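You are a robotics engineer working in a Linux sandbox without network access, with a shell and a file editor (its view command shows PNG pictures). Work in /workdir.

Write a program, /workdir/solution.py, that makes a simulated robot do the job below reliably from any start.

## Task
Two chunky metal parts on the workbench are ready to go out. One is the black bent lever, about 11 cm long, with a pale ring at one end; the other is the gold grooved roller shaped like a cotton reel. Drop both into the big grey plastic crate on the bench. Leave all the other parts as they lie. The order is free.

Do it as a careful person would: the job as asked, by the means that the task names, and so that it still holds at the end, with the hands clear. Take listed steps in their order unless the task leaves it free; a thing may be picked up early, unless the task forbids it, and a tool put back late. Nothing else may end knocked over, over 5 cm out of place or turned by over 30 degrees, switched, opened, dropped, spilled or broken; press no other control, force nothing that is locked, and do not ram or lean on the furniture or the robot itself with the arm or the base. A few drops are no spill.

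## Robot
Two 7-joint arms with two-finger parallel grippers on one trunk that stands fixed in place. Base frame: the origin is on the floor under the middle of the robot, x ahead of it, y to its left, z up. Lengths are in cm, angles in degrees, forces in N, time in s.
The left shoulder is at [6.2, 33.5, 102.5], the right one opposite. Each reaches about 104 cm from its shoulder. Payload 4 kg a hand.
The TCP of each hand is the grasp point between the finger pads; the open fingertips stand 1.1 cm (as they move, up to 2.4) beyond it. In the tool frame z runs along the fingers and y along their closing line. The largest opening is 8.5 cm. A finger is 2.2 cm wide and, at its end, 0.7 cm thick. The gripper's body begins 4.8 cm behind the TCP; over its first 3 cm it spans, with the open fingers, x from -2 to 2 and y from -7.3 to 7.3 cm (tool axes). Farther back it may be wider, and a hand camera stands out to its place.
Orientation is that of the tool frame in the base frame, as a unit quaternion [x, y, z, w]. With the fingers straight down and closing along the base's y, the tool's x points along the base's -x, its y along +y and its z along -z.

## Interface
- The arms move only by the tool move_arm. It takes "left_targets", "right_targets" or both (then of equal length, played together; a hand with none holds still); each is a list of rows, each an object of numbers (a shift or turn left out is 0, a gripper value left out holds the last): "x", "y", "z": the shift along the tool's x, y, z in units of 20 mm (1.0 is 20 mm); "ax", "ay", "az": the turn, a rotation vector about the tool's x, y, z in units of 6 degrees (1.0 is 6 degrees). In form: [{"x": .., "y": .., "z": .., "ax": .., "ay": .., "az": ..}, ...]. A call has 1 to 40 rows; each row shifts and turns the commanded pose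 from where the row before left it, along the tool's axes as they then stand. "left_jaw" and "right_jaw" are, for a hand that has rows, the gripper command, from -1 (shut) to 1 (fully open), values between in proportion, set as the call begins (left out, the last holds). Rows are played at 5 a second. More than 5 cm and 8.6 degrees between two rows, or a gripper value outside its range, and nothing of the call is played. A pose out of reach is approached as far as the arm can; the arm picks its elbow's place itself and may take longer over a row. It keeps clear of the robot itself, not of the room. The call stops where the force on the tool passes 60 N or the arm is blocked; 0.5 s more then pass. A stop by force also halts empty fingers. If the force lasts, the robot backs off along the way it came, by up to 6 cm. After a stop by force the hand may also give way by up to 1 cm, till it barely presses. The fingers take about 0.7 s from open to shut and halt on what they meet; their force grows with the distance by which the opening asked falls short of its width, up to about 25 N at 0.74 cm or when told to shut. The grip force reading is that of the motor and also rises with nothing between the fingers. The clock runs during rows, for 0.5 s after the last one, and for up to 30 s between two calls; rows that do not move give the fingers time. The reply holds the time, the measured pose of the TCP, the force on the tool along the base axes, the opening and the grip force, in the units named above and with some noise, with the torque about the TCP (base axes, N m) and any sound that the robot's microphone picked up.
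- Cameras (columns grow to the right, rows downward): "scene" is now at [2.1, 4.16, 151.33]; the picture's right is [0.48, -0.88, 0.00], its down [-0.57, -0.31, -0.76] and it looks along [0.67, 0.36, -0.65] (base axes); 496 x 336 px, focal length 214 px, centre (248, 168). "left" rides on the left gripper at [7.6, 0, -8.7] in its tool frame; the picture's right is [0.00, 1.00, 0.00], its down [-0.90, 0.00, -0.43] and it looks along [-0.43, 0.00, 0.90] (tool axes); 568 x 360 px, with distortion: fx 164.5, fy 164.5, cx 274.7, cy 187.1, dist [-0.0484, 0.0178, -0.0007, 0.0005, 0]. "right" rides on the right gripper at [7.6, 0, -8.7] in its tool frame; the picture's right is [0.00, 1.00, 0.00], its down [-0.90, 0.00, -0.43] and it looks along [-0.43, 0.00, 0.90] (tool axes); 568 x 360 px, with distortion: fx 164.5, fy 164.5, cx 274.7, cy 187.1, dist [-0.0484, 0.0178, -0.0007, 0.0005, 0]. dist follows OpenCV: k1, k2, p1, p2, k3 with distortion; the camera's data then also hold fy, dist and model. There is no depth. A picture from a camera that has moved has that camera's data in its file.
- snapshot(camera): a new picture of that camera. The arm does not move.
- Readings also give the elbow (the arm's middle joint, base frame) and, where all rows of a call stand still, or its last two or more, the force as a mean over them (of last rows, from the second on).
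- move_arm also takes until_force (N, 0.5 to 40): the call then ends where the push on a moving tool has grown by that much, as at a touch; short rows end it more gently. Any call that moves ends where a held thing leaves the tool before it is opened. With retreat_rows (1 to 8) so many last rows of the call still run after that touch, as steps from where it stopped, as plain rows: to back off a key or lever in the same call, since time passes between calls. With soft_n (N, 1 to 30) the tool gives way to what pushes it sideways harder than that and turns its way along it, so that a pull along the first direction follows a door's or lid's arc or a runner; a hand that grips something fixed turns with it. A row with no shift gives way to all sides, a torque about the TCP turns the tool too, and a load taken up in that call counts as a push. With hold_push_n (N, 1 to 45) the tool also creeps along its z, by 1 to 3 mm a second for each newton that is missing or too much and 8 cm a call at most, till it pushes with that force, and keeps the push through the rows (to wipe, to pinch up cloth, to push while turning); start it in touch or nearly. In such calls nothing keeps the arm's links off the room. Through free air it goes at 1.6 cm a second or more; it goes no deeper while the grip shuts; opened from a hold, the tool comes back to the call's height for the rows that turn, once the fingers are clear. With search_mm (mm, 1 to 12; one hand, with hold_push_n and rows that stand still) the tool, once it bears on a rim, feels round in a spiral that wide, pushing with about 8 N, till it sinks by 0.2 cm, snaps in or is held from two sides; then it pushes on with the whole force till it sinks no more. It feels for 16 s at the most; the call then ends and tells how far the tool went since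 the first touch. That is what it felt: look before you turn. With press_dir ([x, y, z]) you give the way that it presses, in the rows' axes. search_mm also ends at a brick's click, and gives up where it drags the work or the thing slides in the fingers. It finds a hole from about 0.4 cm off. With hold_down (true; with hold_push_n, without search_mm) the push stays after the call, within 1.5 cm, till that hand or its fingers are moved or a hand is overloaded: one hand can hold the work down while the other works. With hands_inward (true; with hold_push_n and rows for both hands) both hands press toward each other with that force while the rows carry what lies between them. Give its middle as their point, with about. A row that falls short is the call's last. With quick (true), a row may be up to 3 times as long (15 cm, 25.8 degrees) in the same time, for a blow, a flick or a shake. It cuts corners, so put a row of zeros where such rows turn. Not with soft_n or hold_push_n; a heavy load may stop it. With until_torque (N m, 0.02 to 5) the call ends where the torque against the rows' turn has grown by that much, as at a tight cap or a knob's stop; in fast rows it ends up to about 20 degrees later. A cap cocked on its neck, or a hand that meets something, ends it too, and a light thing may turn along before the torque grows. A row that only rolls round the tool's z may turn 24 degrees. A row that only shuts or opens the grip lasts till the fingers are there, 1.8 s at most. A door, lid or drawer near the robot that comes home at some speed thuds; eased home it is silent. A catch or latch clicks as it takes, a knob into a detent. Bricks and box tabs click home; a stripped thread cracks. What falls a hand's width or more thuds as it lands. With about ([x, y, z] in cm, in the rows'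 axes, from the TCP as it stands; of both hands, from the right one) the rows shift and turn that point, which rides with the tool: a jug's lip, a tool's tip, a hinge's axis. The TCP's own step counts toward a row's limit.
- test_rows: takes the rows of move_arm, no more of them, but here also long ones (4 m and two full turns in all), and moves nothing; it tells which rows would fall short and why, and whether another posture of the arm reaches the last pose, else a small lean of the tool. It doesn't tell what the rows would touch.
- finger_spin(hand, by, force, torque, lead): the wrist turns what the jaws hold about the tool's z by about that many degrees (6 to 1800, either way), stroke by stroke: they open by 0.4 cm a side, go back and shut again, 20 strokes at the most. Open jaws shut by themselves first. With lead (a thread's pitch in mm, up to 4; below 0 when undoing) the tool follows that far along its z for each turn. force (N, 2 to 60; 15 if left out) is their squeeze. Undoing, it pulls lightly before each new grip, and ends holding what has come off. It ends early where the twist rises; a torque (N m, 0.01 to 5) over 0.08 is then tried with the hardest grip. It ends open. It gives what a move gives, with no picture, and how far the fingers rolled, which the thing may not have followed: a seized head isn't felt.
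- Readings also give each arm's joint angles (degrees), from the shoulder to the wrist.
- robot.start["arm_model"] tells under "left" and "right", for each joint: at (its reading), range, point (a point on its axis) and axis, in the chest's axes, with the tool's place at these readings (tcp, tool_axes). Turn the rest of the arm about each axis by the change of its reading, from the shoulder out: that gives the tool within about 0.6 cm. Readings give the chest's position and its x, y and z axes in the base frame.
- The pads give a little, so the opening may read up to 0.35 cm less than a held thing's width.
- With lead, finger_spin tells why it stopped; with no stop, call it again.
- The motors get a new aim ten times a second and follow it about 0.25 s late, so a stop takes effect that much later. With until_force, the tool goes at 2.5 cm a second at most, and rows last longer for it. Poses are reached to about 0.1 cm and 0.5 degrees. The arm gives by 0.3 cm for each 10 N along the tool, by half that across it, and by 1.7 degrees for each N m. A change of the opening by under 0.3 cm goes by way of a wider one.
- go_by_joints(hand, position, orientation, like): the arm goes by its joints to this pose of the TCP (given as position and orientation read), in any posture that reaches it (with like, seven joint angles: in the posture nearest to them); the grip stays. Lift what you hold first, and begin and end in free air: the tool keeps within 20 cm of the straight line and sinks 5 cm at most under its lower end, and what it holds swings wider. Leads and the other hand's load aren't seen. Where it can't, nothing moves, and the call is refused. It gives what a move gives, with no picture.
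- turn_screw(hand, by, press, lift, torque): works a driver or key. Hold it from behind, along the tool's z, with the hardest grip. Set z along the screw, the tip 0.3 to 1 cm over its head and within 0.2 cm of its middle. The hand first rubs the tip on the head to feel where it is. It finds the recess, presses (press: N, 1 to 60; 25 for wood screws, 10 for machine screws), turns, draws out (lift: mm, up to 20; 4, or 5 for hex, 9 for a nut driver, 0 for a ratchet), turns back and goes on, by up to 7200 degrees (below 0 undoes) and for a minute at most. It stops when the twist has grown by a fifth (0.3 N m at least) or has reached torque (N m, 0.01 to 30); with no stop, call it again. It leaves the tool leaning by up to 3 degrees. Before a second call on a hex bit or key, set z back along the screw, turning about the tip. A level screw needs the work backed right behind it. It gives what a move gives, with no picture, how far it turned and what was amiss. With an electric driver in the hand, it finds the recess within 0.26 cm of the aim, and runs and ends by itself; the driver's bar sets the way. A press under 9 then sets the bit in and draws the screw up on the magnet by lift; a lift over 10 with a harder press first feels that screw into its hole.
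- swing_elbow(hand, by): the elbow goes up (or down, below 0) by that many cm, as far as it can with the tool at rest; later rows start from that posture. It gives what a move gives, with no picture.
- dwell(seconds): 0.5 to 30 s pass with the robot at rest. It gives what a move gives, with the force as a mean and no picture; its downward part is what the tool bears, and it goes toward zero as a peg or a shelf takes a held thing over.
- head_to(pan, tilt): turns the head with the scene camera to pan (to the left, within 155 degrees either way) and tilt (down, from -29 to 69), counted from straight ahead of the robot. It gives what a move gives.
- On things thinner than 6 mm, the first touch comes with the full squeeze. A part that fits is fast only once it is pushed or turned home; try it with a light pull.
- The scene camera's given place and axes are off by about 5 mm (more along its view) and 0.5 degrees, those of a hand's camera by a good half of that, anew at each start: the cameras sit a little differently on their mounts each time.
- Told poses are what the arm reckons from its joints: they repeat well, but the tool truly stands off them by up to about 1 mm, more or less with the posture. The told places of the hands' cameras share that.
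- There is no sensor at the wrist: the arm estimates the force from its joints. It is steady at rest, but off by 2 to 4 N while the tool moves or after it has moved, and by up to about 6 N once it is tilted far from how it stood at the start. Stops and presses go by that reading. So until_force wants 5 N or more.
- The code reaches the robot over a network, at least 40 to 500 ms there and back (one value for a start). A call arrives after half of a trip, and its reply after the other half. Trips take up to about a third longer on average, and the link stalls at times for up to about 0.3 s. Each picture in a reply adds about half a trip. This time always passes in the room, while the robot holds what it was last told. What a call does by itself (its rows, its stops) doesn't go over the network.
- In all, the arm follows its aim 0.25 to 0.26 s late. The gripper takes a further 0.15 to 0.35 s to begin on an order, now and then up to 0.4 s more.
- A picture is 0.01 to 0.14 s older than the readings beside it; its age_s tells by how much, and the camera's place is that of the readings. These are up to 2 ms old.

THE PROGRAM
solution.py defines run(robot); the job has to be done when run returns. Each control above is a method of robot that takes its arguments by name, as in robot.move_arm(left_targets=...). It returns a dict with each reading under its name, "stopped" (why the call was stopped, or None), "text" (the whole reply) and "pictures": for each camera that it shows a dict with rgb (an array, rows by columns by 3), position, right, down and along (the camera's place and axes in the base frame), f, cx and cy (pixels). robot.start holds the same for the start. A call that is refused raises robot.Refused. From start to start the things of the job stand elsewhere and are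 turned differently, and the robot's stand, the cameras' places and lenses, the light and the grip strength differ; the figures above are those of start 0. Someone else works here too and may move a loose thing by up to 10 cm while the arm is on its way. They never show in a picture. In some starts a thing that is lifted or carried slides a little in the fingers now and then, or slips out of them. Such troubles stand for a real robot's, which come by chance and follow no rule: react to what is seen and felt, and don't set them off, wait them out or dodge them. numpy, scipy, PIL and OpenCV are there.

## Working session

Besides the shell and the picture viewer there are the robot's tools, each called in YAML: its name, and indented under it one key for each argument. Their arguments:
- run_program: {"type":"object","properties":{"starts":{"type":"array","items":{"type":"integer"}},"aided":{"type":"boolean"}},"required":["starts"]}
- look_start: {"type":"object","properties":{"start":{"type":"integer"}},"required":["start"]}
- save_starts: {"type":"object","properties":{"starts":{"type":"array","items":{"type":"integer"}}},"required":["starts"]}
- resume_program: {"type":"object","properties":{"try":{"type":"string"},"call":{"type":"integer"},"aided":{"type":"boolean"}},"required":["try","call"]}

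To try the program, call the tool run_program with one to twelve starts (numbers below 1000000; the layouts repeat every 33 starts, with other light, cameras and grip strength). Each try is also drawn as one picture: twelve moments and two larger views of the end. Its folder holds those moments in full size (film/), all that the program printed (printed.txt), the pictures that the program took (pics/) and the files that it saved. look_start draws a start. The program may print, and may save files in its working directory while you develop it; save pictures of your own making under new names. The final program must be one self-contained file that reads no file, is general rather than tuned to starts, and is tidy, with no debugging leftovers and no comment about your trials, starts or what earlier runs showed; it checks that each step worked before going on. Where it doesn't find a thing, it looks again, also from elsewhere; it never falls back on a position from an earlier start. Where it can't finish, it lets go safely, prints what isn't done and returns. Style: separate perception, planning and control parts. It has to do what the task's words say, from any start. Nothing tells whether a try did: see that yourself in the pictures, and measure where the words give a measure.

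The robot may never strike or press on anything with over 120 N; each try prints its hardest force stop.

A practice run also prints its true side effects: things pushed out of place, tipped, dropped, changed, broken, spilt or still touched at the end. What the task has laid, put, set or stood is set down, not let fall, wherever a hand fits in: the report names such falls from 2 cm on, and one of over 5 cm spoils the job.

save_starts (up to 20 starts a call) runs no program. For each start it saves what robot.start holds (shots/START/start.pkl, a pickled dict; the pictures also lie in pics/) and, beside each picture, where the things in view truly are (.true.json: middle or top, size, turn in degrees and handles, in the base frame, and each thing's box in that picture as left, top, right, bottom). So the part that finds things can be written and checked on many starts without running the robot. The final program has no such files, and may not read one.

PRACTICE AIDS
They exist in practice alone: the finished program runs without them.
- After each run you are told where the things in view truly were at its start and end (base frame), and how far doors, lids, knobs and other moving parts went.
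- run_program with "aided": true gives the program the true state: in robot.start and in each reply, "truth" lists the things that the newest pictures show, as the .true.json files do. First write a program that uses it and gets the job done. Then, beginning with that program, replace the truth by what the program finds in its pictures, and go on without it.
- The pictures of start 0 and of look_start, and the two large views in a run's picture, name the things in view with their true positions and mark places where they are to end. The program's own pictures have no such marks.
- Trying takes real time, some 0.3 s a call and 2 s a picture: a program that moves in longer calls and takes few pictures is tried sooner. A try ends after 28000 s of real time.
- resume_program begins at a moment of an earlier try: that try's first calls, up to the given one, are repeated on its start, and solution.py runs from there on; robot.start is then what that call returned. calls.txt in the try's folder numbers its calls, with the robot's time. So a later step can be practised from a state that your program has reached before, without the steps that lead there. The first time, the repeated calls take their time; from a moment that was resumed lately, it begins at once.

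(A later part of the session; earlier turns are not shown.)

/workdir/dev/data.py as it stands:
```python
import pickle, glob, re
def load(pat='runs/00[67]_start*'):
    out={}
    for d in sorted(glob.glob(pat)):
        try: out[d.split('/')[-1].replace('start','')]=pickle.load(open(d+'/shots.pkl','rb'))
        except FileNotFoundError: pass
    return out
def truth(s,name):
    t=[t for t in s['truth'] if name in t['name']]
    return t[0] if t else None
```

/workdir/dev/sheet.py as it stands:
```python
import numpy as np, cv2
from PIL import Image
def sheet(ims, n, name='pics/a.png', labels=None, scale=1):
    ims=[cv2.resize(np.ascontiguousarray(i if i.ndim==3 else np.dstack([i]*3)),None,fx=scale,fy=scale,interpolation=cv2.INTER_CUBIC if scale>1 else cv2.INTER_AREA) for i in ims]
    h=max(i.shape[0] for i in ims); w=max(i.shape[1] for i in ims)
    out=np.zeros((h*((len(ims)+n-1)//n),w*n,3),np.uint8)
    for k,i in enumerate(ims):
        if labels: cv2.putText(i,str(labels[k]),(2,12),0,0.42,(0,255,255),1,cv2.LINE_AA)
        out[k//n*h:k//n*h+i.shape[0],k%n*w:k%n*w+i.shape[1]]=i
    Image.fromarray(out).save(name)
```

```bash
cd /workdir && ls -la . src dev runs && cat src/a_geometry.py src/b_things.py
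```

```text
.:
total 44
drwxr-xr-x  8 agent agent 4096 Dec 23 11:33 .
drwxr-xr-x 22 root  root  4096 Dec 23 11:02 ..
drwxr-xr-x  2 agent agent 4096 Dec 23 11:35 dev
drwxr-xr-x  2 agent agent 4096 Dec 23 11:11 pics
drwxr-xr-x 25 agent agent 4096 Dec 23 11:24 runs
drwxr-xr-x 39 agent agent 4096 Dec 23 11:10 shots
-rw-r--r--  1 agent agent 8706 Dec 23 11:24 solution.py
drwxr-xr-x  2 agent agent 4096 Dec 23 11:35 src
drwxr-xr-x  3 agent agent 4096 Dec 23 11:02 start0

dev:
total 72
drwxr-xr-x 2 agent agent  4096 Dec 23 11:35 .
drwxr-xr-x 8 agent agent  4096 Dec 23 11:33 ..
-rw-r--r-- 1 agent agent 10933 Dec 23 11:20 aided1.py
-rw-r--r-- 1 agent agent  2014 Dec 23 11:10 base.py
-rw-r--r-- 1 agent agent   671 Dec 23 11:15 cam.py
-rw-r--r-- 1 agent agent   357 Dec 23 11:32 data.py
-rw-r--r-- 1 agent agent  8706 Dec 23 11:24 drops.py
-rw-r--r-- 1 agent agent   692 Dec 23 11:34 lib.py
-rw-r--r-- 1 agent agent  2324 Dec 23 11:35 rests.pkl
-rw-r--r-- 1 agent agent   627 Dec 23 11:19 sheet.py
-rw-r--r-- 1 agent agent   870 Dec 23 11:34 t_col.py
-rw-r--r-- 1 agent agent   893 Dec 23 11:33 t_mount.py
-rw-r--r-- 1 agent agent  1162 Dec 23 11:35 t_rest.py
-rw-r--r-- 1 agent agent  1045 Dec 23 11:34 t_stereo.py

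runs:
total 100
drwxr-xr-x 25 agent agent 4096 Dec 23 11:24 .
drwxr-xr-x  8 agent agent 4096 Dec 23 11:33 ..
drwxr-xr-x  3 agent agent 4096 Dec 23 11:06 002_start1
drwxr-xr-x  4 agent agent 4096 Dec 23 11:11 004_start0
drwxr-xr-x  4 agent agent 4096 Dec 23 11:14 005_start4
drwxr-xr-x  4 agent agent 4096 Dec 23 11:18 006_start1
drwxr-xr-x  4 agent agent 4096 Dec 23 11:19 006_start16
drwxr-xr-x  4 agent agent 4096 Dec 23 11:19 006_start4
drwxr-xr-x  4 agent agent 4096 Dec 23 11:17 006_start8
drwxr-xr-x  4 agent agent 4096 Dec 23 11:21 007_start11
drwxr-xr-x  4 agent agent 4096 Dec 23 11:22 007_start13
drwxr-xr-x  4 agent agent 4096 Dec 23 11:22 007_start17
drwxr-xr-x  4 agent agent 4096 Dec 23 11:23 007_start2
drwxr-xr-x  4 agent agent 4096 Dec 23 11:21 007_start25
drwxr-xr-x  4 agent agent 4096 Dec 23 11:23 007_start3
drwxr-xr-x  4 agent agent 4096 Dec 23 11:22 007_start31
drwxr-xr-x  4 agent agent 4096 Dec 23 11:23 007_start5
drwxr-xr-x  4 agent agent 4096 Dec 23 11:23 007_start6
drwxr-xr-x  4 agent agent 4096 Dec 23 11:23 007_start7
drwxr-xr-x  4 agent agent 4096 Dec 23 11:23 007_start8
drwxr-xr-x  4 agent agent 4096 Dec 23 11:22 007_start9
drwxr-xr-x  4 agent agent 4096 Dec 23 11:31 008_start26
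drwxr-xr-x  4 agent agent 4096 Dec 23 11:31 008_start27
drwxr-xr-x  4 agent agent 4096 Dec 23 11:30 008_start59
drwxr-xr-x  4 agent agent 4096 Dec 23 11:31 008_start60

src:
total 36
drwxr-xr-x 2 agent agent 4096 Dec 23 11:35 .
drwxr-xr-x 8 agent agent 4096 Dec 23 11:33 ..
-rw-r--r-- 1 agent agent 3865 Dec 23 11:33 a_geometry.py
-rw-r--r-- 1 agent agent 2729 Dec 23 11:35 b_things.py
-rw-r--r-- 1 agent agent 5613 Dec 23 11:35 c_views.py
-rw-r--r-- 1 agent agent 2572 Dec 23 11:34 d_stereo.py
-rw-r--r-- 1 agent agent 6292 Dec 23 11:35 e_match.py
"""Put the black bent lever and the gold grooved roller into the grey crate.

The head camera finds the crate and the patch of bench with small parts on it. A hand camera then
takes a few pictures from above, which give both the parts (by their outlines) and whatever stands
around them (by stereo). Each part is taken with the grasp that leaves the most room, set down on the
crate's floor, and seen to lie there. Lengths are in cm and angles in degrees, in the base frame.
"""
import itertools
from dataclasses import dataclass, replace
from functools import cached_property

import cv2
import numpy as np
from scipy import fft, ndimage
from scipy.spatial import cKDTree
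from scipy.spatial.transform import Rotation

# ======================================================================================================
# Geometry of the robot and of the things
# ======================================================================================================

UP = np.array([0.0, 0.0, 1.0])
SHOULDER = {"left": np.array([6.2, 33.5, 102.5]), "right": np.array([6.2, -33.5, 102.5])}
UPPER_ARM, FOREARM, WRIST_TO_TCP = 42.1, 31.4, 31.0
ARM_RADIUS = 4.7
CAMERA_IN_TOOL = np.array([7.6, 0.0, -8.7])
CAMERA_AXES_IN_TOOL = np.array([[0.0, 1.0, 0.0], [-0.902, 0.0, -0.432], [-0.432, 0.0, 0.902]])
FULL_OPENING = 8.5
PAD_WIDTH, PAD_LENGTH, PAD_THICKNESS = 2.2, 3.7, 0.75

USUAL_BENCH_HEIGHT = 90.0
CRATE_HEIGHT, CRATE_FLOOR, CRATE_RIM_WIDTH = 18.0, 0.4, 1.6
CRATE_HALF_RIM = np.array([20.0, 15.0])
CRATE_HALF_FLOOR = np.array([17.0, 12.0])


def unit(heading):
    """The level unit vector(s) with the given heading(s)."""
    angle = np.radians(heading)
    return np.stack([np.cos(angle), np.sin(angle), np.zeros_like(angle)], axis=-1)


def wrap(angle):
    return (angle + 180.0) % 360.0 - 180.0


def bearing(origin, point):
    return float(np.degrees(np.arctan2(point[1] - origin[1], point[0] - origin[0])))


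def level_distance(a, b):
    return np.linalg.norm((np.asarray(a) - b)[..., :2], axis=-1)


def turn_about_z(angle):
    return Rotation.from_euler("z", angle, degrees=True).as_matrix()


def lattice(*axes):
    """All combinations of the given values, one per row."""
    return np.stack(np.meshgrid(*axes, indexing="ij"), axis=-1).reshape(-1, len(axes))


def tip_reach(opening):
    """How far the fingertips stand beyond the TCP."""
    return float(np.interp(opening, [2.7, 4.25, 6.45, 8.5], [2.37, 2.21, 1.77, 1.07]))


def finger_boxes(opening):
    """Boxes (low corner, high corner) in the tool frame round the +y finger and half of the palm."""
    inner, tip, edge = opening / 2, tip_reach(opening), PAD_WIDTH / 2
    knuckle = max(inner + 3.1, 6.4)
    return np.array([
        [[-edge, inner, tip - PAD_LENGTH], [edge, inner + PAD_THICKNESS, tip]],
        [[-0.8, inner, tip - PAD_LENGTH], [0.8, inner + 1.4, tip - 1.4]],
        [[-1.4, inner, tip - 5.2], [1.4, inner + 3.2, tip - PAD_LENGTH]],
        [[-2.0, inner / 2, tip - 7.4], [2.0, (inner + 3.2 + knuckle) / 2, tip - 5.0]],
        [[-2.0, 0.0, -9.0], [2.0, knuckle, -4.8]],
    ])


@dataclass(frozen=True, eq=False)
class Pose:
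    """A hand pose with a level closing line. The fingers lean from straight down toward `heading`,
    and the hand camera rides on that side."""
    position: np.ndarray
    heading: float
    lean: float

    @cached_property
    def axes(self):
        cos, sin = np.cos(np.radians(self.lean)), np.sin(np.radians(self.lean))
        ahead = unit(self.heading)
        return np.column_stack([ahead * cos + UP * sin, unit(self.heading - 90.0), ahead * sin - UP * cos])

    @property
    def wrist(self):
        return self.position - WRIST_TO_TCP * self.axes[:, 2]

    def shifted(self, by):
        return replace(self, position=self.position + by)

    def drawn_back(self, by):
        return self.shifted(-by * self.axes[:, 2])


def drum(x, y, radius, low, high):
    """Corner points of a cylinder along z."""
    rim = unit(np.arange(0.0, 360.0, 15.0)) * radius + [x, y, 0.0]
    return np.vstack([rim + UP * low, rim + UP * high])


@dataclass(frozen=True, eq=False)
class Rest:
    """One way in which a part can lie, and how it is gripped then."""
    roll: float
    pitch: float
    width: float              # between the pads
    grip_heading: float       # from the part's yaw; None where the part is round from above


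@dataclass(frozen=True, eq=False)
class Part:
    name: str
    tone: str                 # the View map in which it stands out
    bodies: tuple             # convex pieces of that tone
    other_bodies: tuple       # convex pieces of another tone
    rims: tuple               # circles on its faces: x, y, radius, z
    rests: tuple

    @cached_property
    def corners(self):
        return np.vstack(self.bodies + self.other_bodies)

    @cached_property
    def radius(self):
        return float(np.linalg.norm(self.corners, axis=1).max())


def make_lever(rx=4.6, ry=1.1, ex=-4.0, ey=1.85, rr=1.2, er=0.75, hub=1.2, br=0.8, n1=0.7, n2=0.35, th=0.2, rt=0.4, b0=-0.6, b1=2.0, rests=None):
    return Part(
    name="black lever", tone="dark",
    bodies=(np.vstack([drum(0, 0, hub, -th, th), drum(rx, ry, n1, -th, th)]),
            np.vstack([drum(0, 0, hub, -th, th), drum(ex, ey, n2, -th, th)]),
            drum(ex, ey, er, -th, th), drum(0, 0, br, b0, b1)),
    other_bodies=(drum(rx, ry, rr, -rt, rt),),
    rims=((rx, ry, 0.9, rt + 0.1), (rx, ry, 0.4, rt + 0.1), (rx, ry, 0.4, -rt - 0.1), (0, 0, 0.55, b1), (0, 0, 0.55, b0)),
    rests=rests or (Rest(-15, 0, 2.4, -8), Rest(74, 0, 2.8, 0), Rest(102, 0, 2.7, 0), Rest(-137, 0, 2.9, 0), Rest(175, 15, 2.45, 8)))


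LEVER = make_lever()

ROLLER = Part(
    name="gold roller", tone="gold",
    bodies=tuple(np.vstack([drum(0, 0, 1.35, 0.8 * end, 1.05 * end), drum(0, 0, 0.8, 0, 0.45 * end)]) for end in (1, -1)),
    other_bodies=(),
    rims=tuple((0, 0, radius, z) for radius in (1.35, 0.48) for z in (1.05, -1.05)),
    rests=(Rest(0, 0, 2.7, None), Rest(90, 0, 2.1, 0)))


@dataclass(frozen=True, eq=False)
class Placement:
    """A part lying in one of its rests; `foot` is the point of the support under its origin."""
    part: Part
    rest: Rest
    foot: np.ndarray
    yaw: float
    score: float = 0.0

    @cached_property
    def axes(self):
        return Rotation.from_euler("xyz", [self.rest.roll, self.rest.pitch, self.yaw], degrees=True).as_matrix()

    @cached_property
    def origin(self):
        return self.foot - UP * (self.part.corners @ self.axes[2]).min()

    def place(self, points):
        return self.origin + points @ self.axes.T
```

```bash
cd /workdir && cat src/c_views.py src/d_stereo.py src/e_match.py
```

```text
# ======================================================================================================
# Perception
# ======================================================================================================

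def climb(score, start, steps, rounds=4):
    """Maximise `score` (which rates many rows at once) on ever finer lattices round `start`."""
    best, steps = np.array(start, float), np.array(steps, float)
    offsets = lattice(*[np.arange(-2, 3) if step else [0] for step in steps])
    for _ in range(rounds):
        trials = best + offsets * steps
        scores = score(trials)
        best, steps = trials[np.argmax(scores)], steps / 2
    return best, float(scores.max())


def sample(image, pixels):
    """Bilinear samples of an image at pixel positions of any shape; zero outside it."""
    flat = pixels.reshape(-1, pixels.shape[-2], 2).astype(np.float32)
    values = cv2.remap(image, flat, None, cv2.INTER_LINEAR)
    return values.reshape(pixels.shape[:-1] + image.shape[2:])


def blur(image, sigma):
    return cv2.GaussianBlur(image, (0, 0), sigma)


class View:
    """One picture with its camera. `opening` is that of the fingers in view, if there are any."""

    def __init__(self, picture, opening=None, mount_error=(0.0, 0.0, 0.0)):
        self.rgb = np.asarray(picture["rgb"], np.float32)
        self.axes = np.array([picture["right"], picture["down"], picture["along"]], float)
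        self.tool_axes = self.axes.T @ CAMERA_AXES_IN_TOOL
        self.tcp = picture["position"] - self.tool_axes @ CAMERA_IN_TOOL
        self.origin = picture["position"] + self.tool_axes @ np.asarray(mount_error)
        self.focal = np.array([picture["f"], picture.get("fy", picture["f"])])
        self.centre = np.array([picture["cx"], picture["cy"]]) - 0.5
        self.distortion = np.asarray(picture.get("dist", np.zeros(5)), float)
        self.opening = opening

    def project(self, points):
        local = (points - self.origin) @ self.axes.T
        depth = np.maximum(local[..., 2], 1e-3)
        x, y = np.clip(local[..., 0] / depth, -4, 4), np.clip(local[..., 1] / depth, -4, 4)
        k1, k2, p1, p2, k3 = self.distortion
        r2 = x * x + y * y
        gain = 1 + r2 * (k1 + r2 * (k2 + r2 * k3))
        bent = np.stack([x * gain + 2 * p1 * x * y + p2 * (r2 + 2 * x * x),
                         y * gain + 2 * p2 * x * y + p1 * (r2 + 2 * y * y)], axis=-1)
        return bent * self.focal + self.centre

    def at(self, image, points):
        return sample(image, self.project(points))

    @cached_property
    def shade(self):
        """Log brightness, so that differences do not depend on the light."""
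        return np.log(blur(self.rgb.mean(axis=2), 0.6) + 12.0)

    @cached_property
    def dark(self):
        return -self.shade

    @cached_property
    def balanced(self):
        """The colours without the camera's cast; most of the room is grey."""
        usual = self.rgb[self.clear > 0] + 8.0
        cast = np.median(usual / usual.mean(axis=1, keepdims=True), axis=0)
        headroom = np.clip((255.0 - self.rgb.max(axis=2, keepdims=True)) / 100.0, 0, 1)
        return blur(self.rgb / cast ** headroom, 0.6)

    @cached_property
    def gold(self):
        """Strength of the roller's greenish gold; orange and brown count for nothing."""
        red, green, blue = np.moveaxis(self.balanced, 2, 0)
        return np.clip((green - blue - 2 * np.maximum(red - green, 0)) / (np.maximum(red, green) + 30), 0, 0.35)

    @cached_property
    def clear(self):
        """1 where the room is seen, 0 where the hand's own fingers are."""
        mask = np.zeros(self.rgb.shape[:2], np.uint8)
        mask[2:-2, 2:-2] = 1
        if self.opening is not None:
            for box, mirror in itertools.product(finger_boxes(self.opening), (1, -1)):
                corners = lattice(*box.T) * [1, mirror, 1]
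                pixels = self.project(self.tcp + corners @ self.tool_axes.T)
                cv2.fillConvexPoly(mask, cv2.convexHull(np.rint(pixels).astype(np.int32)), 0)
        return cv2.erode(mask, np.ones((5, 5), np.uint8)).astype(np.float32)


def measure_mount_error(pictures):
    """How far a hand camera sits from its told place (tool axes), from pictures of its open fingers."""
    inner, tip, edge, gap = FULL_OPENING / 2, tip_reach(FULL_OPENING), PAD_WIDTH / 2, 0.1
    root, outer = tip - PAD_LENGTH + 0.1, inner + PAD_THICKNESS
    pad_edges = [  # from, to, toward the lighter side, samples
        ((edge, inner + 0.12, root), (edge, inner + 0.12, tip), (0, 1, 0), 12),
        ((edge, outer, root), (edge, outer, tip - 1.4), (0, -1, 0), 8),
        ((edge, inner + 0.2, root), (edge, outer - 0.1, root), (0, 0, 1), 4),
        ((-edge, inner, tip), (edge, inner, tip), (0, -1, 0), 12),
        ((-edge, inner, root), (-edge, inner, tip), (0, -1, 0), 12),
    ]
    points = np.vstack([np.linspace(a, b, n) for a, b, _, n in pad_edges])
    lighter = np.vstack([np.tile(side, (n, 1)) for _, _, side, n in pad_edges]) * gap
    points, lighter = (np.vstack([half, half * [1, -1, 1]]) for half in (points, lighter))
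    view = View(pictures[0])
    shade = np.mean([View(picture).shade for picture in pictures], axis=0)

    def contrast(errors):
        light, dark = (view.at(shade, view.tcp + (points + step - errors[:, None]) @ view.tool_axes.T)
                       for step in (lighter, -lighter))
        return np.tanh(light - dark).mean(axis=1)

    coarse = 0.15 * lattice(np.arange(-7, 8), np.arange(-7, 8), np.arange(-10, 11))
    return climb(contrast, coarse[np.argmax(contrast(coarse))], [0.1] * 3)[0]


class Chart:
    """A square of a level plane, cut into cells; pictures are laid onto it to be compared."""

    def __init__(self, centre, cells, cell):
        self.centre, self.cells, self.cell = np.asarray(centre, float), cells, cell
        steps = (np.arange(cells) - cells // 2) * cell
        self.points = self.centre + lattice(steps, steps, [0.0]).reshape(cells, cells, 3)

    def lay(self, view, image):
        return view.at(image, self.points)

    def seen(self, view):
        return (self.lay(view, view.clear) > 0.99).astype(np.float32)


def stereo_points(views, bench):
    """Points of the room on which three views agree, and the contrast that each shows."""
    main, *others = views
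    chart = Chart([*main.origin[:2], bench], 480, 0.19)
    middle = np.full(2, chart.cells // 2)

    def texture(view):
        detail = chart.lay(view, view.shade - blur(view.shade, 2.5)) * chart.seen(view)
        strength = np.sqrt(blur(detail * detail, 2.0))
        return detail, strength + 0.004

    (detail, strength), *rest = map(texture, views)
    altitude = main.origin[2] - bench
    parallaxes = np.arange(-0.98, 1.9, 0.02)
    heights = altitude * parallaxes / (1 + parallaxes)
    agreement = np.ones((len(heights), chart.cells, chart.cells), np.float32)
    for view, (other_detail, other_strength) in zip(others, rest):
        both = np.dstack([other_detail, other_strength])
        base = (view.origin - main.origin)[1::-1] / chart.cell
        for layer, height in zip(agreement, heights):
            spread = 1 / (1 - height / (view.origin[2] - bench))
            scale = spread * (1 - height / altitude)
            warp = np.column_stack([scale * np.eye(2), middle * (1 - scale) + base * (1 - spread)])
            moved = cv2.warpAffine(both, warp, detail.shape, flags=cv2.INTER_LINEAR | cv2.WARP_INVERSE_MAP)
            np.minimum(layer, blur(detail * moved[..., 0], 2.0) / (strength * moved[..., 1] + 1e-6), out=layer)
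    best = agreement.argmax(axis=0).clip(1, len(heights) - 2)
    below, peak, above = (np.take_along_axis(agreement, best[None] + k, 0)[0] for k in (-1, 0, 1))
    best = best + np.clip(0.5 * (above - below) / (2 * peak - above - below + 1e-6), -0.5, 0.5)
    agreed = (peak > 0.6) & (np.abs(best - ndimage.median_filter(best, 5)) < 2)
    agreed = ndimage.binary_opening(agreed, np.ones((2, 2)))
    height = np.interp(best[agreed], np.arange(len(heights)), heights)
    points = chart.points[agreed]
    return points + (main.origin - points) * (height / altitude)[:, None], strength[agreed], peak[agreed]


def flat(points):
    """Level coordinates as complex numbers."""
    return points[..., 0] + 1j * points[..., 1]


def outline(placement, eye, height):
    """The edges that a placed part shows to `eye`, cast onto the level plane at `height`: points and
    outward normals as complex numbers, and for each whether the part's tone lies on its inner side."""
    part, cell = placement.part, 0.05

    def cast(points):
        points = placement.place(points)
        return flat(eye + (points - eye) * ((height - eye[2]) / (points[:, 2] - eye[2]))[:, None])

    def with_normals(loop, span):
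        along = np.roll(loop, -span) - np.roll(loop, span)
        return loop, 1j * along / (np.abs(along) + 1e-9)

    shapes = [cast(body) for body in part.bodies + part.other_bodies]
    every = np.concatenate(shapes)
    corner = every.real.min() + 1j * every.imag.min() - (2 + 2j) * cell
    canvas = np.zeros((int(np.ptp(every.imag) / cell) + 6, int(np.ptp(every.real) / cell) + 6), np.uint8)
    for index, shape in enumerate(shapes):
        pixels = np.rint(((shape - corner) / cell).view(float).reshape(-1, 2)).astype(np.int32)
        cv2.fillConvexPoly(canvas, cv2.convexHull(pixels), 1 if index < len(part.bodies) else 2)
    contour = max(cv2.findContours(canvas, cv2.RETR_EXTERNAL, cv2.CHAIN_APPROX_NONE)[0], key=len)[:, 0]
    points, normals = with_normals(corner + flat(contour) * cell, 3)
    edges = [(points[::4], normals[::4], canvas[contour[::4, 1], contour[::4, 0]] == 1)]
    facing = placement.axes[:, 2] @ (eye - placement.origin) / np.linalg.norm(eye - placement.origin)
    for x, y, radius, z in part.rims:
        if facing * np.sign(z) > 0.55:
            circle = unit(np.linspace(0, 360, int(30 * radius), endpoint=False)) * radius + [x, y, z]
            edges.append((*with_normals(cast(circle), 1), np.zeros(len(circle), bool)))
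    return [np.concatenate(column) for column in zip(*edges)]


def edge_fields(view, chart, tone):
    """On the chart: the direction of the edges (as a doubled angle), the direction in which `tone` fades,
    both of length near 1 at a clear edge, and where the view sees anything."""
    seen = cv2.erode(chart.seen(view), np.ones((3, 3), np.uint8))
    cells_per_pixel = np.linalg.norm(view.origin - chart.centre) / view.focal[0] / chart.cell

    def fading(image):
        along_x, along_y = np.gradient(blur(chart.lay(view, image), 0.7))
        slope = -(along_x + 1j * along_y) * cells_per_pixel
        noise = max(NOISE_GAIN * np.median(np.abs(slope[seen > 0])), NOISE_FLOOR) if seen.any() else 1.0
        return seen * slope / noise

    dark, toned = fading(view.dark), fading(getattr(view, tone))
    direction = (dark ** 2 + toned ** 2) / (np.abs(dark) ** 2 + np.abs(toned) ** 2 + 2)
    return direction.astype(np.complex64), (toned / np.hypot(np.abs(toned), 1)).astype(np.complex64), seen

NOISE_GAIN, NOISE_FLOOR, TONE_SHARE = 2.0, 0.01, 0.4

def rough_placements(part, views, centre, span, count):
    """The placements within `span` of `centre` whose outlines from above suit the views best."""
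    chart = Chart(centre + UP * 1.1, fft.next_fast_len(int(2 * (span + part.radius) / 0.2)), 0.2)
    direction, tone, seen = (sum(field) for field in zip(*[edge_fields(view, chart, part.tone) for view in views]))
    spectra = [fft.fft2(ndimage.gaussian_filter(field / np.maximum(seen, min(len(views), 1.5)), 0.8)) for field in (direction, tone)]
    trials = [Placement(part, rest, np.zeros(3), yaw) for rest in part.rests
              for yaw in ([0.0] if rest.grip_heading is None else np.arange(0, 360, 40 / part.radius))]
    best, which = np.full(seen.shape, -1.0), np.zeros(seen.shape, int)
    for index, trial in enumerate(trials):
        points, normals, toned = outline(trial, UP * 1000, 1.1)
        cells = tuple(np.rint(axis / chart.cell).astype(int) for axis in (points.real, points.imag))
        product = 0
        for spectrum, values in zip(spectra, ((1 - TONE_SHARE) * normals ** 2 / len(points), TONE_SHARE * normals * toned / toned.sum())):
            stamp = np.zeros(seen.shape, np.complex64)
            np.add.at(stamp, cells, values)
            product = product + spectrum * fft.fft2(stamp).conj()
        score = fft.ifft2(product).real
        which[score > best] = index
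        best = np.maximum(best, score)
    peaks = np.argwhere((best == ndimage.maximum_filter(best, 11)) & (level_distance(chart.points, centre) < span))
    peaks = sorted(map(tuple, peaks), key=lambda peak: -best[peak])[:count]
    return [replace(trials[which[peak]], foot=chart.points[peak] - UP * 1.1, score=best[peak]) for peak in peaks]


def refine_placement(guess, views):
    """The guess, shifted and turned to where its outline suits the views best, with its score."""
    part = guess.part
    chart = Chart(guess.foot + UP * 1.1, int(2 * (part.radius + 3) / 0.1), 0.1)
    fields = [edge_fields(view, chart, part.tone) for view in views]
    fields = [(np.dstack([direction, tone]).view(np.float32), seen) for direction, tone, seen in fields]
    for step in (0.3, 0.08):
        outlines = [outline(guess, view.origin, chart.centre[2]) for view in views]

        def agreement(moves):
            spin = np.exp(1j * np.radians(moves[:, 2:]))
            total = weight = 0.0
            for (points, normals, toned), (field, seen) in zip(outlines, fields):
                at = ((points - flat(guess.foot)) * spin + flat(moves)[:, None] + flat(guess.foot - chart.centre))
                pixels = np.stack([at.imag, at.real], axis=-1) / chart.cell + chart.cells // 2
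                found, back = sample(field, pixels).view(np.complex64), (normals * spin).conj()
                total = total + ((1 - TONE_SHARE) * (found[..., 0] * back ** 2).real.mean(axis=1)
                                 + TONE_SHARE * (found[..., 1] * back).real[:, toned].mean(axis=1))
                weight = weight + sample(seen, pixels).mean(axis=1)
            return total / np.maximum(weight, 0.8 * len(views) ** 0.5)

        turn = 0 if guess.rest.grip_heading is None else np.degrees(step / part.radius)
        (x, y, yaw), score = climb(agreement, [0, 0, 0], [step, step, turn], rounds=2)
        guess = replace(guess, foot=guess.foot + [x, y, 0], yaw=guess.yaw + yaw, score=score)
    return guess
```

```bash
cd /workdir && cat dev/aided1.py dev/lib.py dev/t_rest.py
```

```text
import pickle
from dataclasses import dataclass, replace
import numpy as np, cv2
from scipy.spatial import cKDTree
from scipy.spatial.transform import Rotation

UP = np.array([0.0, 0.0, 1.0])
SHOULDER = {"left": np.array([6.2, 33.5, 102.5]), "right": np.array([6.2, -33.5, 102.5])}
UPPER_ARM, FOREARM, HAND = 42.1, 31.4, 31.0
FULL_OPENING = 8.5
TIP, PAD_WIDTH = 2.37, 2.2
CAMERA_IN_TOOL = np.array([7.6, 0.0, -8.7])

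def unit(deg):
    a = np.radians(deg); return np.array([np.cos(a), np.sin(a), 0.0])
def wrap(d): return (d + 180.0) % 360.0 - 180.0
def bearing(origin, point): return np.degrees(np.arctan2(point[1]-origin[1], point[0]-origin[0]))

@dataclass(frozen=True)
class Pose:
    position: np.ndarray
    heading: float
    lean: float
    @property
    def axes(self):
        c, s = np.cos(np.radians(self.lean)), np.sin(np.radians(self.lean))
        a = unit(self.heading)
        return np.column_stack([a*c + UP*s, unit(self.heading-90), a*s - UP*c])
    @property
    def wrist(self): return self.position - HAND*self.axes[:, 2]
    def shifted(self, by): return replace(self, position=self.position+by)
    def drawn_back(self, by): return self.shifted(-by*self.axes[:, 2])

def high_elbow(side, wrist):
    line = wrist - SHOULDER[side]; span = np.linalg.norm(line)
    if not 30 < span < 72.3: return None
    line /= span
    along = (UPPER_ARM**2 - FOREARM**2 + span**2)/(2*span)
    across = UP - line*line[2]
    return SHOULDER[side] + along*line + np.sqrt(UPPER_ARM**2-along**2)*across/np.linalg.norm(across)

def reachable(side, pose):
    e = high_elbow(side, pose.wrist)
    return e is not None and (pose.wrist-e)@pose.axes[:, 2]/FOREARM > np.cos(np.radians(110))

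def arm_clearance(side, pose, tree):
    w = pose.wrist; e = high_elbow(side, w)
    pts = np.vstack([np.linspace(SHOULDER[side], e, 15)[5:], np.linspace(e, w, 12), np.linspace(w, pose.drawn_back(11).position, 8), [pose.position+pose.axes@CAMERA_IN_TOOL]])
    return tree.query(pts)[0].min() - 4.7

def crate_points(c, yaw):
    a, b = unit(yaw), unit(yaw+90); out = []
    for z in np.arange(0, 18.1, 1.5):
        l, w = 18.5+1.5*z/18, 13.5+1.5*z/18
        for t in np.linspace(-1, 1, 30):
            out += [c+a*l*t+b*w*s+UP*z for s in (-1, 1)] + [c+a*l*s+b*w*t+UP*z for s in (-1, 1)]
    return np.array(out)

def grasp_pose(point, floor, heading, lean):
    t = np.radians(max(lean, 1e-3)); h = point[2]-floor
    mid = (-h*np.tan(t) + min(h/np.tan(t), PAD_WIDTH/np.cos(t)-h*np.tan(t)))/2
    corner = point - UP*h - unit(heading)*mid
    p = Pose(corner, heading, lean)
    return p.shifted(p.axes@[PAD_WIDTH/2, 0, -TIP])

def hover(side, pose, z):
    p = pose.drawn_back((z-pose.position[2])/np.cos(np.radians(pose.lean)))
    while not reachable(side, p) and p.lean < 75: p = replace(p, lean=p.lean+2)
    return p

class Arm:
    def __init__(s, bot, side): s.bot, s.side = bot, side
    def get(s, k): return s.bot.last[s.side+'_'+k]
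    def follow(s, poses, opening=None, step=4.0, **kw):
        p = np.array(s.get('position')); R = Rotation.from_quat(s.get('orientation')).as_matrix()
        here = Pose(p, np.degrees(np.arctan2(R[1, 1], R[0, 1]))+90, np.degrees(np.arcsin(R[2, 0])))
        rows = []
        for goal in poses:
            b0, b1 = bearing(SHOULDER[s.side], here.position), bearing(SHOULDER[s.side], goal.position)
            turn = b1-b0 + wrap(goal.heading-b1)-wrap(here.heading-b0)
            n = int(np.ceil(max(np.linalg.norm(goal.position-here.position)/step, np.hypot(turn, goal.lean-here.lean)/6, 1e-3)))
            for t in np.arange(1, n+1)/n:
                q = Pose(here.position+t*(goal.position-here.position), here.heading+t*turn, here.lean+t*(goal.lean-here.lean))
                v = [*(R.T@(q.position-p)/2), *(Rotation.from_matrix(R.T@q.axes).as_rotvec(degrees=True)/6)]
                rows.append(dict(zip(('x', 'y', 'z', 'ax', 'ay', 'az'), map(float, v)))); p, R = q.position, q.axes
            here = goal
        if opening is not None: kw[s.side+'_jaw'] = 2*opening/FULL_OPENING-1
        for i in range(0, len(rows), 40):
            s.bot.last = s.bot.r.move_arm(**{s.side+'_targets': rows[i:i+40]}, **kw)
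            if s.bot.last['stopped']: break
        e = high_elbow(s.side, goal.wrist)
        s.bot.log(s.side, goal.position.round(1), round(goal.heading), goal.lean, 'err', (s.get('position')-goal.position).round(2), 't', s.bot.last['clock'], 'J3', s.get('joint angles')[2], 'dE', None if e is None else (s.get('elbow')-e).round(1), 'open', s.get('opening'), s.bot.last['stopped'], [ (k, v) for k, v in s.bot.last.items() if 'sound' in k or 'hear' in k])
    def grip(s, opening):
        s.bot.last = s.bot.r.move_arm(**{s.side+'_targets': [{}], s.side+'_jaw': 2*opening/FULL_OPENING-1})
        s.bot.log('grip', s.get('opening'), s.get('grip_force'), s.get('contact_force'))

class Bot:
    def __init__(s, r): s.r = r; s.last = r.start; s.shots = []; s.T = {}; s.f = open('log.txt', 'w')
    def log(s, *a): print(*a, file=s.f, flush=True)
    def snap(s, cam, tag):
        r = s.r.snapshot(camera=cam)
        s.T.update({t['name']: t for t in r['truth']})
        s.shots.append(dict(tag=tag, cam=cam, pic=r['pictures'][cam], last={k: v for k, v in s.last.items() if k not in ('pictures', 'truth')}, truth=r['truth']))

def park_pose(side):
    h = 50 if side == 'left' else -50
    return Pose(SHOULDER[side]+unit(h)*38+UP*26, h, 25)

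def run(robot):
    b = Bot(robot)
    try: work(b, robot)
    finally: pickle.dump(b.shots, open('shots.pkl', 'wb'))

def work(b, robot):
    b.T = {t['name']: t for t in robot.start['truth']}
    arms = {k: Arm(b, k) for k in SHOULDER}
    for side, a in arms.items():
        p = np.array(a.get('position'))
        if p[2] < 122: a.follow([Pose(p+UP*(124-p[2]), 180, 0)])
        p = park_pose(side)
        b.last = robot.go_by_joints(hand=side, position=list(p.position), orientation=list(Rotation.from_matrix(p.axes).as_quat()), like=[-50, -5, 0, 70, 0, 90, 0])
        b.log(b.last[side+'_joint angles'])
    pan = robot.start['head pan, tilt'][0]
    robot.head_to(pan=pan, tilt=45); b.snap('scene', 'scene'); b.snap('left', 'park'); b.snap('right', 'park')
    lever = np.array(b.T['bell crank lever']['centre'])
    a = arms['right']; spot = lever+[-3, -5, 0]; h = bearing(SHOULDER['right'], spot)
    for lean in range(30, 70, 2):
        p = Pose(np.array([spot[0], spot[1], 122.0])-unit(h)*6, h, lean); p = p.shifted(-p.axes@CAMERA_IN_TOOL)
        if reachable('right', p.shifted(unit(h))): break
    a.follow([p.shifted(-unit(h)*15+UP*8), p.shifted(-unit(h)*6)]); b.snap('right', 'survey')
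    a.follow([p]); b.snap('right', 'survey')
    a.follow([p.shifted(unit(h-90)*6)]); b.snap('right', 'survey')
    a.follow([hover('right', p, 118)])
    busy = 'right'
    for k, name in enumerate(('bell crank lever', 'grooved roller')):
        for attempt in range(4):
            t = b.T[name]; c = np.array(t['centre']); crate = np.array(b.T['spares box']['top'])-UP*0.4; cy = b.T['spares box']['yaw']
            if abs((c-crate)@unit(cy)) < 19 and abs((c-crate)@unit(cy+90)) < 14: break
            if t['tilt'] > 20: print('odd pose', t); break
            tree = cKDTree(crate_points(crate, cy))
            if k == 0: point = c+unit(t['yaw']+90)*-0.6+unit(t['yaw'])*0.8; heads = [t['yaw']+90-8, t['yaw']-90-8]
            else: point = c+UP*0.3; heads = range(-180, 180, 10)
            best = None
            for side in arms:
                for h in heads:
                    dh = wrap(h-bearing(SHOULDER[side], c))
                    if abs(dh) > 100: continue
                    for lean in range(0, 60, 2):
                        g = grasp_pose(point, 90.1, h, lean); look = g.drawn_back(5).shifted(UP*1.5)
                        if not (reachable(side, g) and reachable(side, look)): continue
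                        cl = arm_clearance(side, g, tree)
                        cost = abs(lean-10)/20+abs(dh)/90+max(0, 5-cl)**2/4
                        if best is None or cost < best[0]: best = (cost, side, g, look, cl)
            _, side, g, look, cl = best; a = arms[side]
            b.log('PLAN', name, side, g, cl)
            if side != busy: arms[busy].follow([park_pose(busy)]); busy = side
            a.follow([hover(side, look, 116)], opening=4.4); b.last = robot.swing_elbow(hand=side, by=5); b.log('swing', b.last['clock'], a.get('joint angles'), b.last['stopped']); b.snap(side, f'hover{k}')
            a.follow([look]); b.snap(side, f'look{k}')
            moved = lambda: np.linalg.norm(np.array(b.T[name]['centre'])-c) > 0.5
            if not moved():
                a.follow([g.shifted(UP*1.5), g.shifted(-UP*0.8)], until_force=6, step=0.4)
                z = a.get('position')[2]+0.2
                a.follow([g.shifted(UP*(z-g.position[2]))]); b.snap(side, f'at{k}')
            if moved():
                print('moved', name, b.shots[-1]['tag'], c, b.T[name]['centre'], b.T[name]['yaw']); a.follow([look, hover(side, look, 116)]); continue
            a.grip(0); w = [a.get('opening')]
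            a.follow([g.shifted(UP*2), look], step=1.5); b.snap(side, f'lift{k}'); w.append(a.get('opening')); b.log(b.T[name])
            best = None
            for u in np.arange(-10, 11, 2.0):
                for v in (-3, 0, 3):
                    q = crate+unit(cy)*u+unit(cy+90)*v+UP*1.5
                    if k and np.linalg.norm(q-b.T['bell crank lever']['centre']) < 8: continue
                    for dh in range(-60, 61, 15):
                        for lean in range(0, 40, 5):
                            r = grasp_pose(q, 90.7, bearing(SHOULDER[side], q)+dh, lean)
                            if not (reachable(side, r) and reachable(side, r.drawn_back(10))): continue
                            cl = arm_clearance(side, r, tree)
                            cost = abs(lean-g.lean)/20+abs(dh)/90+max(0, 5-cl)**2/2
                            if best is None or cost < best[0]: best = (cost, r, cl)
            _, r, cl = best; b.log('PUT', r, cl)
            if w[-1] > 0.8:
                a.follow([hover(side, look, 118), hover(side, r, 118)]); w.append(a.get('opening'))
            b.snap(side, f'over{k}'); b.log(b.T[name])
            if w[-1] > 0.8 and not b.last['stopped']:
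                a.follow([r.drawn_back(10), r.shifted(UP*3)]); w.append(a.get('opening')); b.snap(side, f'low{k}'); b.log(b.T[name])
                a.follow([r], until_force=6); w.append(a.get('opening'))
                a.grip(5); a.follow([r.drawn_back(10)]); b.snap(side, f'left{k}')
                a.follow([hover(side, r, 118)]); b.snap(side, f'done{k}')
            else:
                print('lost', b.last['stopped'], a.get('position'))
                b.last = robot.dwell(seconds=1.5)
                a.follow([hover(side, look, 118)], opening=8.5); b.snap(side, f'lost{k}'); print(b.T[name])
            print(name, side, round(g.heading), g.lean, r.lean, w)
import glob, sys
sys.path.insert(0,'/workdir/dev')
from sheet import sheet
from data import load, truth
import pickle, time
for _f in sorted(glob.glob('/workdir/src/*.py')): exec(compile(open(_f).read(),_f,'exec'))
_M={}
def views_of(key,S):
    out=[]
    for s in S:
        c=s['cam']
        if c=='scene': s['view']=View(s['pic']); continue
        if (key,c) not in _M:
            P=[t['pic'] for t in S if t['cam']==c and t['last'][c+'_opening']>8.4][:4]
            if not P: P=[pickle.load(open(f"shots/{key.split('_')[1]}/start.pkl",'rb'))['pictures'][c]]
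            _M[key,c]=measure_mount_error(P)
        s['view']=View(s['pic'],s['last'][c+'_opening'],_M[key,c])
    return S
from lib import *
D=load('runs/008*'); G={}
for k,S in D.items():
    views_of(k,S)
    for n in range(11):
        V=[s for s in S if s['tag'] in (f'drop0_{n}',f'dlook0_{n}')]
        T=[truth(s,'bell') for s in V]
        if T[0] and all(t and t['centre']==T[0]['centre'] for t in T): G.setdefault(T[0]['tilt'],[]).append((k,n,T[0],[s['view'] for s in V]))
out=[]
for tilt in (15,74,102,137,163):
    for k,n,t,V in G[tilt][:5]:
        best=None; c=np.array([*t['centre'][:2],90.])
        for pitch in range(-20,21,5):
            q=np.cos(np.radians(tilt))/np.cos(np.radians(pitch))
            if abs(q)>1: continue
            for sg in (1,-1):
                part=replace(LEVER,rests=(Rest(sg*np.degrees(np.arccos(q)),pitch,2,0),))
                p=refine_placement(rough_placements(part,V,c,2.5,1)[0],V)
                if best is None or p.score>best.score: best=p
        print(tilt,k,n,round(best.rest.roll),best.rest.pitch,round(best.score,2),((t['centre']-best.origin)@best.axes).round(2),round(wrap(best.yaw-t['yaw'])))
        out.append((tilt,k,n,best.rest.roll,best.rest.pitch,best.foot,best.yaw))
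pickle.dump(out,open('dev/rests.pkl','wb'))
```

```bash
cd /workdir && cat dev/data.py dev/sheet.py && python - <<'E'
import pickle
S=pickle.load(open('runs/007_start5/shots.pkl','rb'))
print([s['tag'] for s in S])
for t in S[3]['truth']: print({k:v for k,v in t.items() if k!='box'})
print(S[3]['last'].keys()); print({k:v for k,v in S[3]['pic'].items() if k!='rgb'})
E
```

```text
import pickle, glob, re
def load(pat='runs/00[67]_start*'):
    out={}
    for d in sorted(glob.glob(pat)):
        try: out[d.split('/')[-1].replace('start','')]=pickle.load(open(d+'/shots.pkl','rb'))
        except FileNotFoundError: pass
    return out
def truth(s,name):
    t=[t for t in s['truth'] if name in t['name']]
    return t[0] if t else None
import numpy as np, cv2
from PIL import Image
def sheet(ims, n, name='pics/a.png', labels=None, scale=1):
    ims=[cv2.resize(np.ascontiguousarray(i if i.ndim==3 else np.dstack([i]*3)),None,fx=scale,fy=scale,interpolation=cv2.INTER_CUBIC if scale>1 else cv2.INTER_AREA) for i in ims]
    h=max(i.shape[0] for i in ims); w=max(i.shape[1] for i in ims)
    out=np.zeros((h*((len(ims)+n-1)//n),w*n,3),np.uint8)
    for k,i in enumerate(ims):
        if labels: cv2.putText(i,str(labels[k]),(2,12),0,0.42,(0,255,255),1,cv2.LINE_AA)
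        out[k//n*h:k//n*h+i.shape[0],k%n*w:k%n*w+i.shape[1]]=i
    Image.fromarray(out).save(name)
['scene', 'park', 'park', 'survey', 'survey', 'survey', 'hover0', 'look0', 'at0', 'lift0', 'over0', 'low0', 'left0', 'done0', 'hover1', 'look1', 'hover1', 'look1', 'hover1', 'look1', 'at1', 'lift1', 'over1', 'low1', 'left1', 'done1']
{'name': 'bell crank lever', 'centre': [77.1, 2.9, 91.1], 'size': [3.6, 10.6, 2.8], 'yaw': -90.0, 'tilt': 15, 'foot_top_z': [89.1, 93.0]}
{'name': 'spares box', 'top': [54.0, 34.0, 90.4], 'size': [36.5, 26.5], 'yaw': -90.0}
{'name': 'grooved roller', 'centre': [93.0, -6.4, 91.0], 'size': [2.7, 2.7, 2.1], 'yaw': 14.0, 'tilt': 0, 'foot_top_z': [90.0, 92.1]}
{'name': 'ribbed rubber bush', 'centre': [71.8, -7.7, 90.8], 'size': [2.2, 2.2, 1.6], 'yaw': -43.0, 'tilt': 0, 'foot_top_z': [90.0, 91.6]}
{'name': 'ribbed rubber bush', 'centre': [71.9, -10.0, 90.8], 'size': [2.2, 2.2, 1.6], 'yaw': -90.0, 'tilt': 0, 'foot_top_z': [90.0, 91.6]}
{'name': 'ribbed rubber bush', 'centre': [71.9, -5.1, 90.8], 'size': [2.2, 2.2, 1.6], 'yaw': -70.0, 'tilt': 0, 'foot_top_z': [90.0, 91.6]}
{'name': '22 mm lock nut', 'centre': [72.1, -2.0, 90.5], 'size': [2.5, 2.2, 1.0], 'yaw': -12.0, 'tilt': 0, 'foot_top_z': [90.0, 90.9]}
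{'name': 'spacer ring', 'centre': [72.1, 0.5, 90.3], 'size': [1.8, 1.8, 0.6], 'yaw': -90.0, 'tilt': 0, 'foot_top_z': [90.0, 90.6]}
{'name': 'nylon end cap', 'centre': [76.5, -4.5, 90.6], 'size': [1.3, 1.3, 1.2], 'yaw': -90.0, 'tilt': 0, 'foot_top_z': [90.0, 91.1]}
{'name': 'brown flanged bush', 'centre': [77.0, -8.4, 90.4], 'size': [1.5, 1.5, 0.7], 'yaw': -20.0, 'tilt': 0, 'foot_top_z': [90.0, 90.7]}
{'name': 'black flanged bush', 'centre': [77.0, -6.7, 90.4], 'size': [1.5, 1.5, 0.7], 'yaw': -90.0, 'tilt': 0, 'foot_top_z': [90.0, 90.7]}
{'name': '10 mm nylon spacer', 'centre': [76.4, -2.1, 90.5], 'size': [1.7, 1.7, 1.0], 'yaw': -90.0, 'tilt': 0, 'foot_top_z': [90.0, 91.0]}
{'name': 'big ball stud', 'centre': [80.1, -10.0, 90.7], 'size': [1.4, 1.4, 2.7], 'yaw': -87.0, 'tilt': 87, 'foot_top_z': [89.9, 91.4]}
{'name': 'lipped nylon washer', 'centre': [79.9, -8.0, 90.1], 'size': [2.9, 2.9, 0.1], 'yaw': -90.0, 'tilt': 0, 'foot_top_z': [90.0, 90.1]}
{'name': 'cable clamp pin', 'centre': [80.2, -13.1, 90.6], 'size': [1.2, 1.2, 4.6], 'yaw': -88.0, 'tilt': 82, 'foot_top_z': [89.7, 91.5]}
{'name': 'scuffed nylon washer', 'centre': [80.1, -5.1, 90.1], 'size': [2.9, 2.9, 0.1], 'yaw': -90.0, 'tilt': 0, 'foot_top_z': [90.0, 90.1]}
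dict_keys(['stopped', 'text', 'clock', 'left_position', 'left_orientation', 'left_contact_force', 'left_moment', 'left_opening', 'left_grip_force', 'left_joint angles', 'left_elbow', 'right_position', 'right_orientation', 'right_contact_force', 'right_moment', 'right_opening', 'right_grip_force', 'right_joint angles', 'right_elbow', "right joints allow a turn about the tool's z of", 'chest position', 'chest axes', 'head pan, tilt'])
{'position': array([ 63.19,  -7.06, 122.23]), 'right': array([ 0.4217, -0.9067, -0.0042]), 'down': array([-0.9039, -0.42  , -0.0807]), 'along': array([ 0.0714,  0.0378, -0.9967]), 'f': 164.5, 'cx': 274.7, 'cy': 187.1, 'fy': 164.5, 'dist': array([-0.0484,  0.0178, -0.0007,  0.0005,  0.    ]), 'model': 'radial', 'age_s': 0.093}
```

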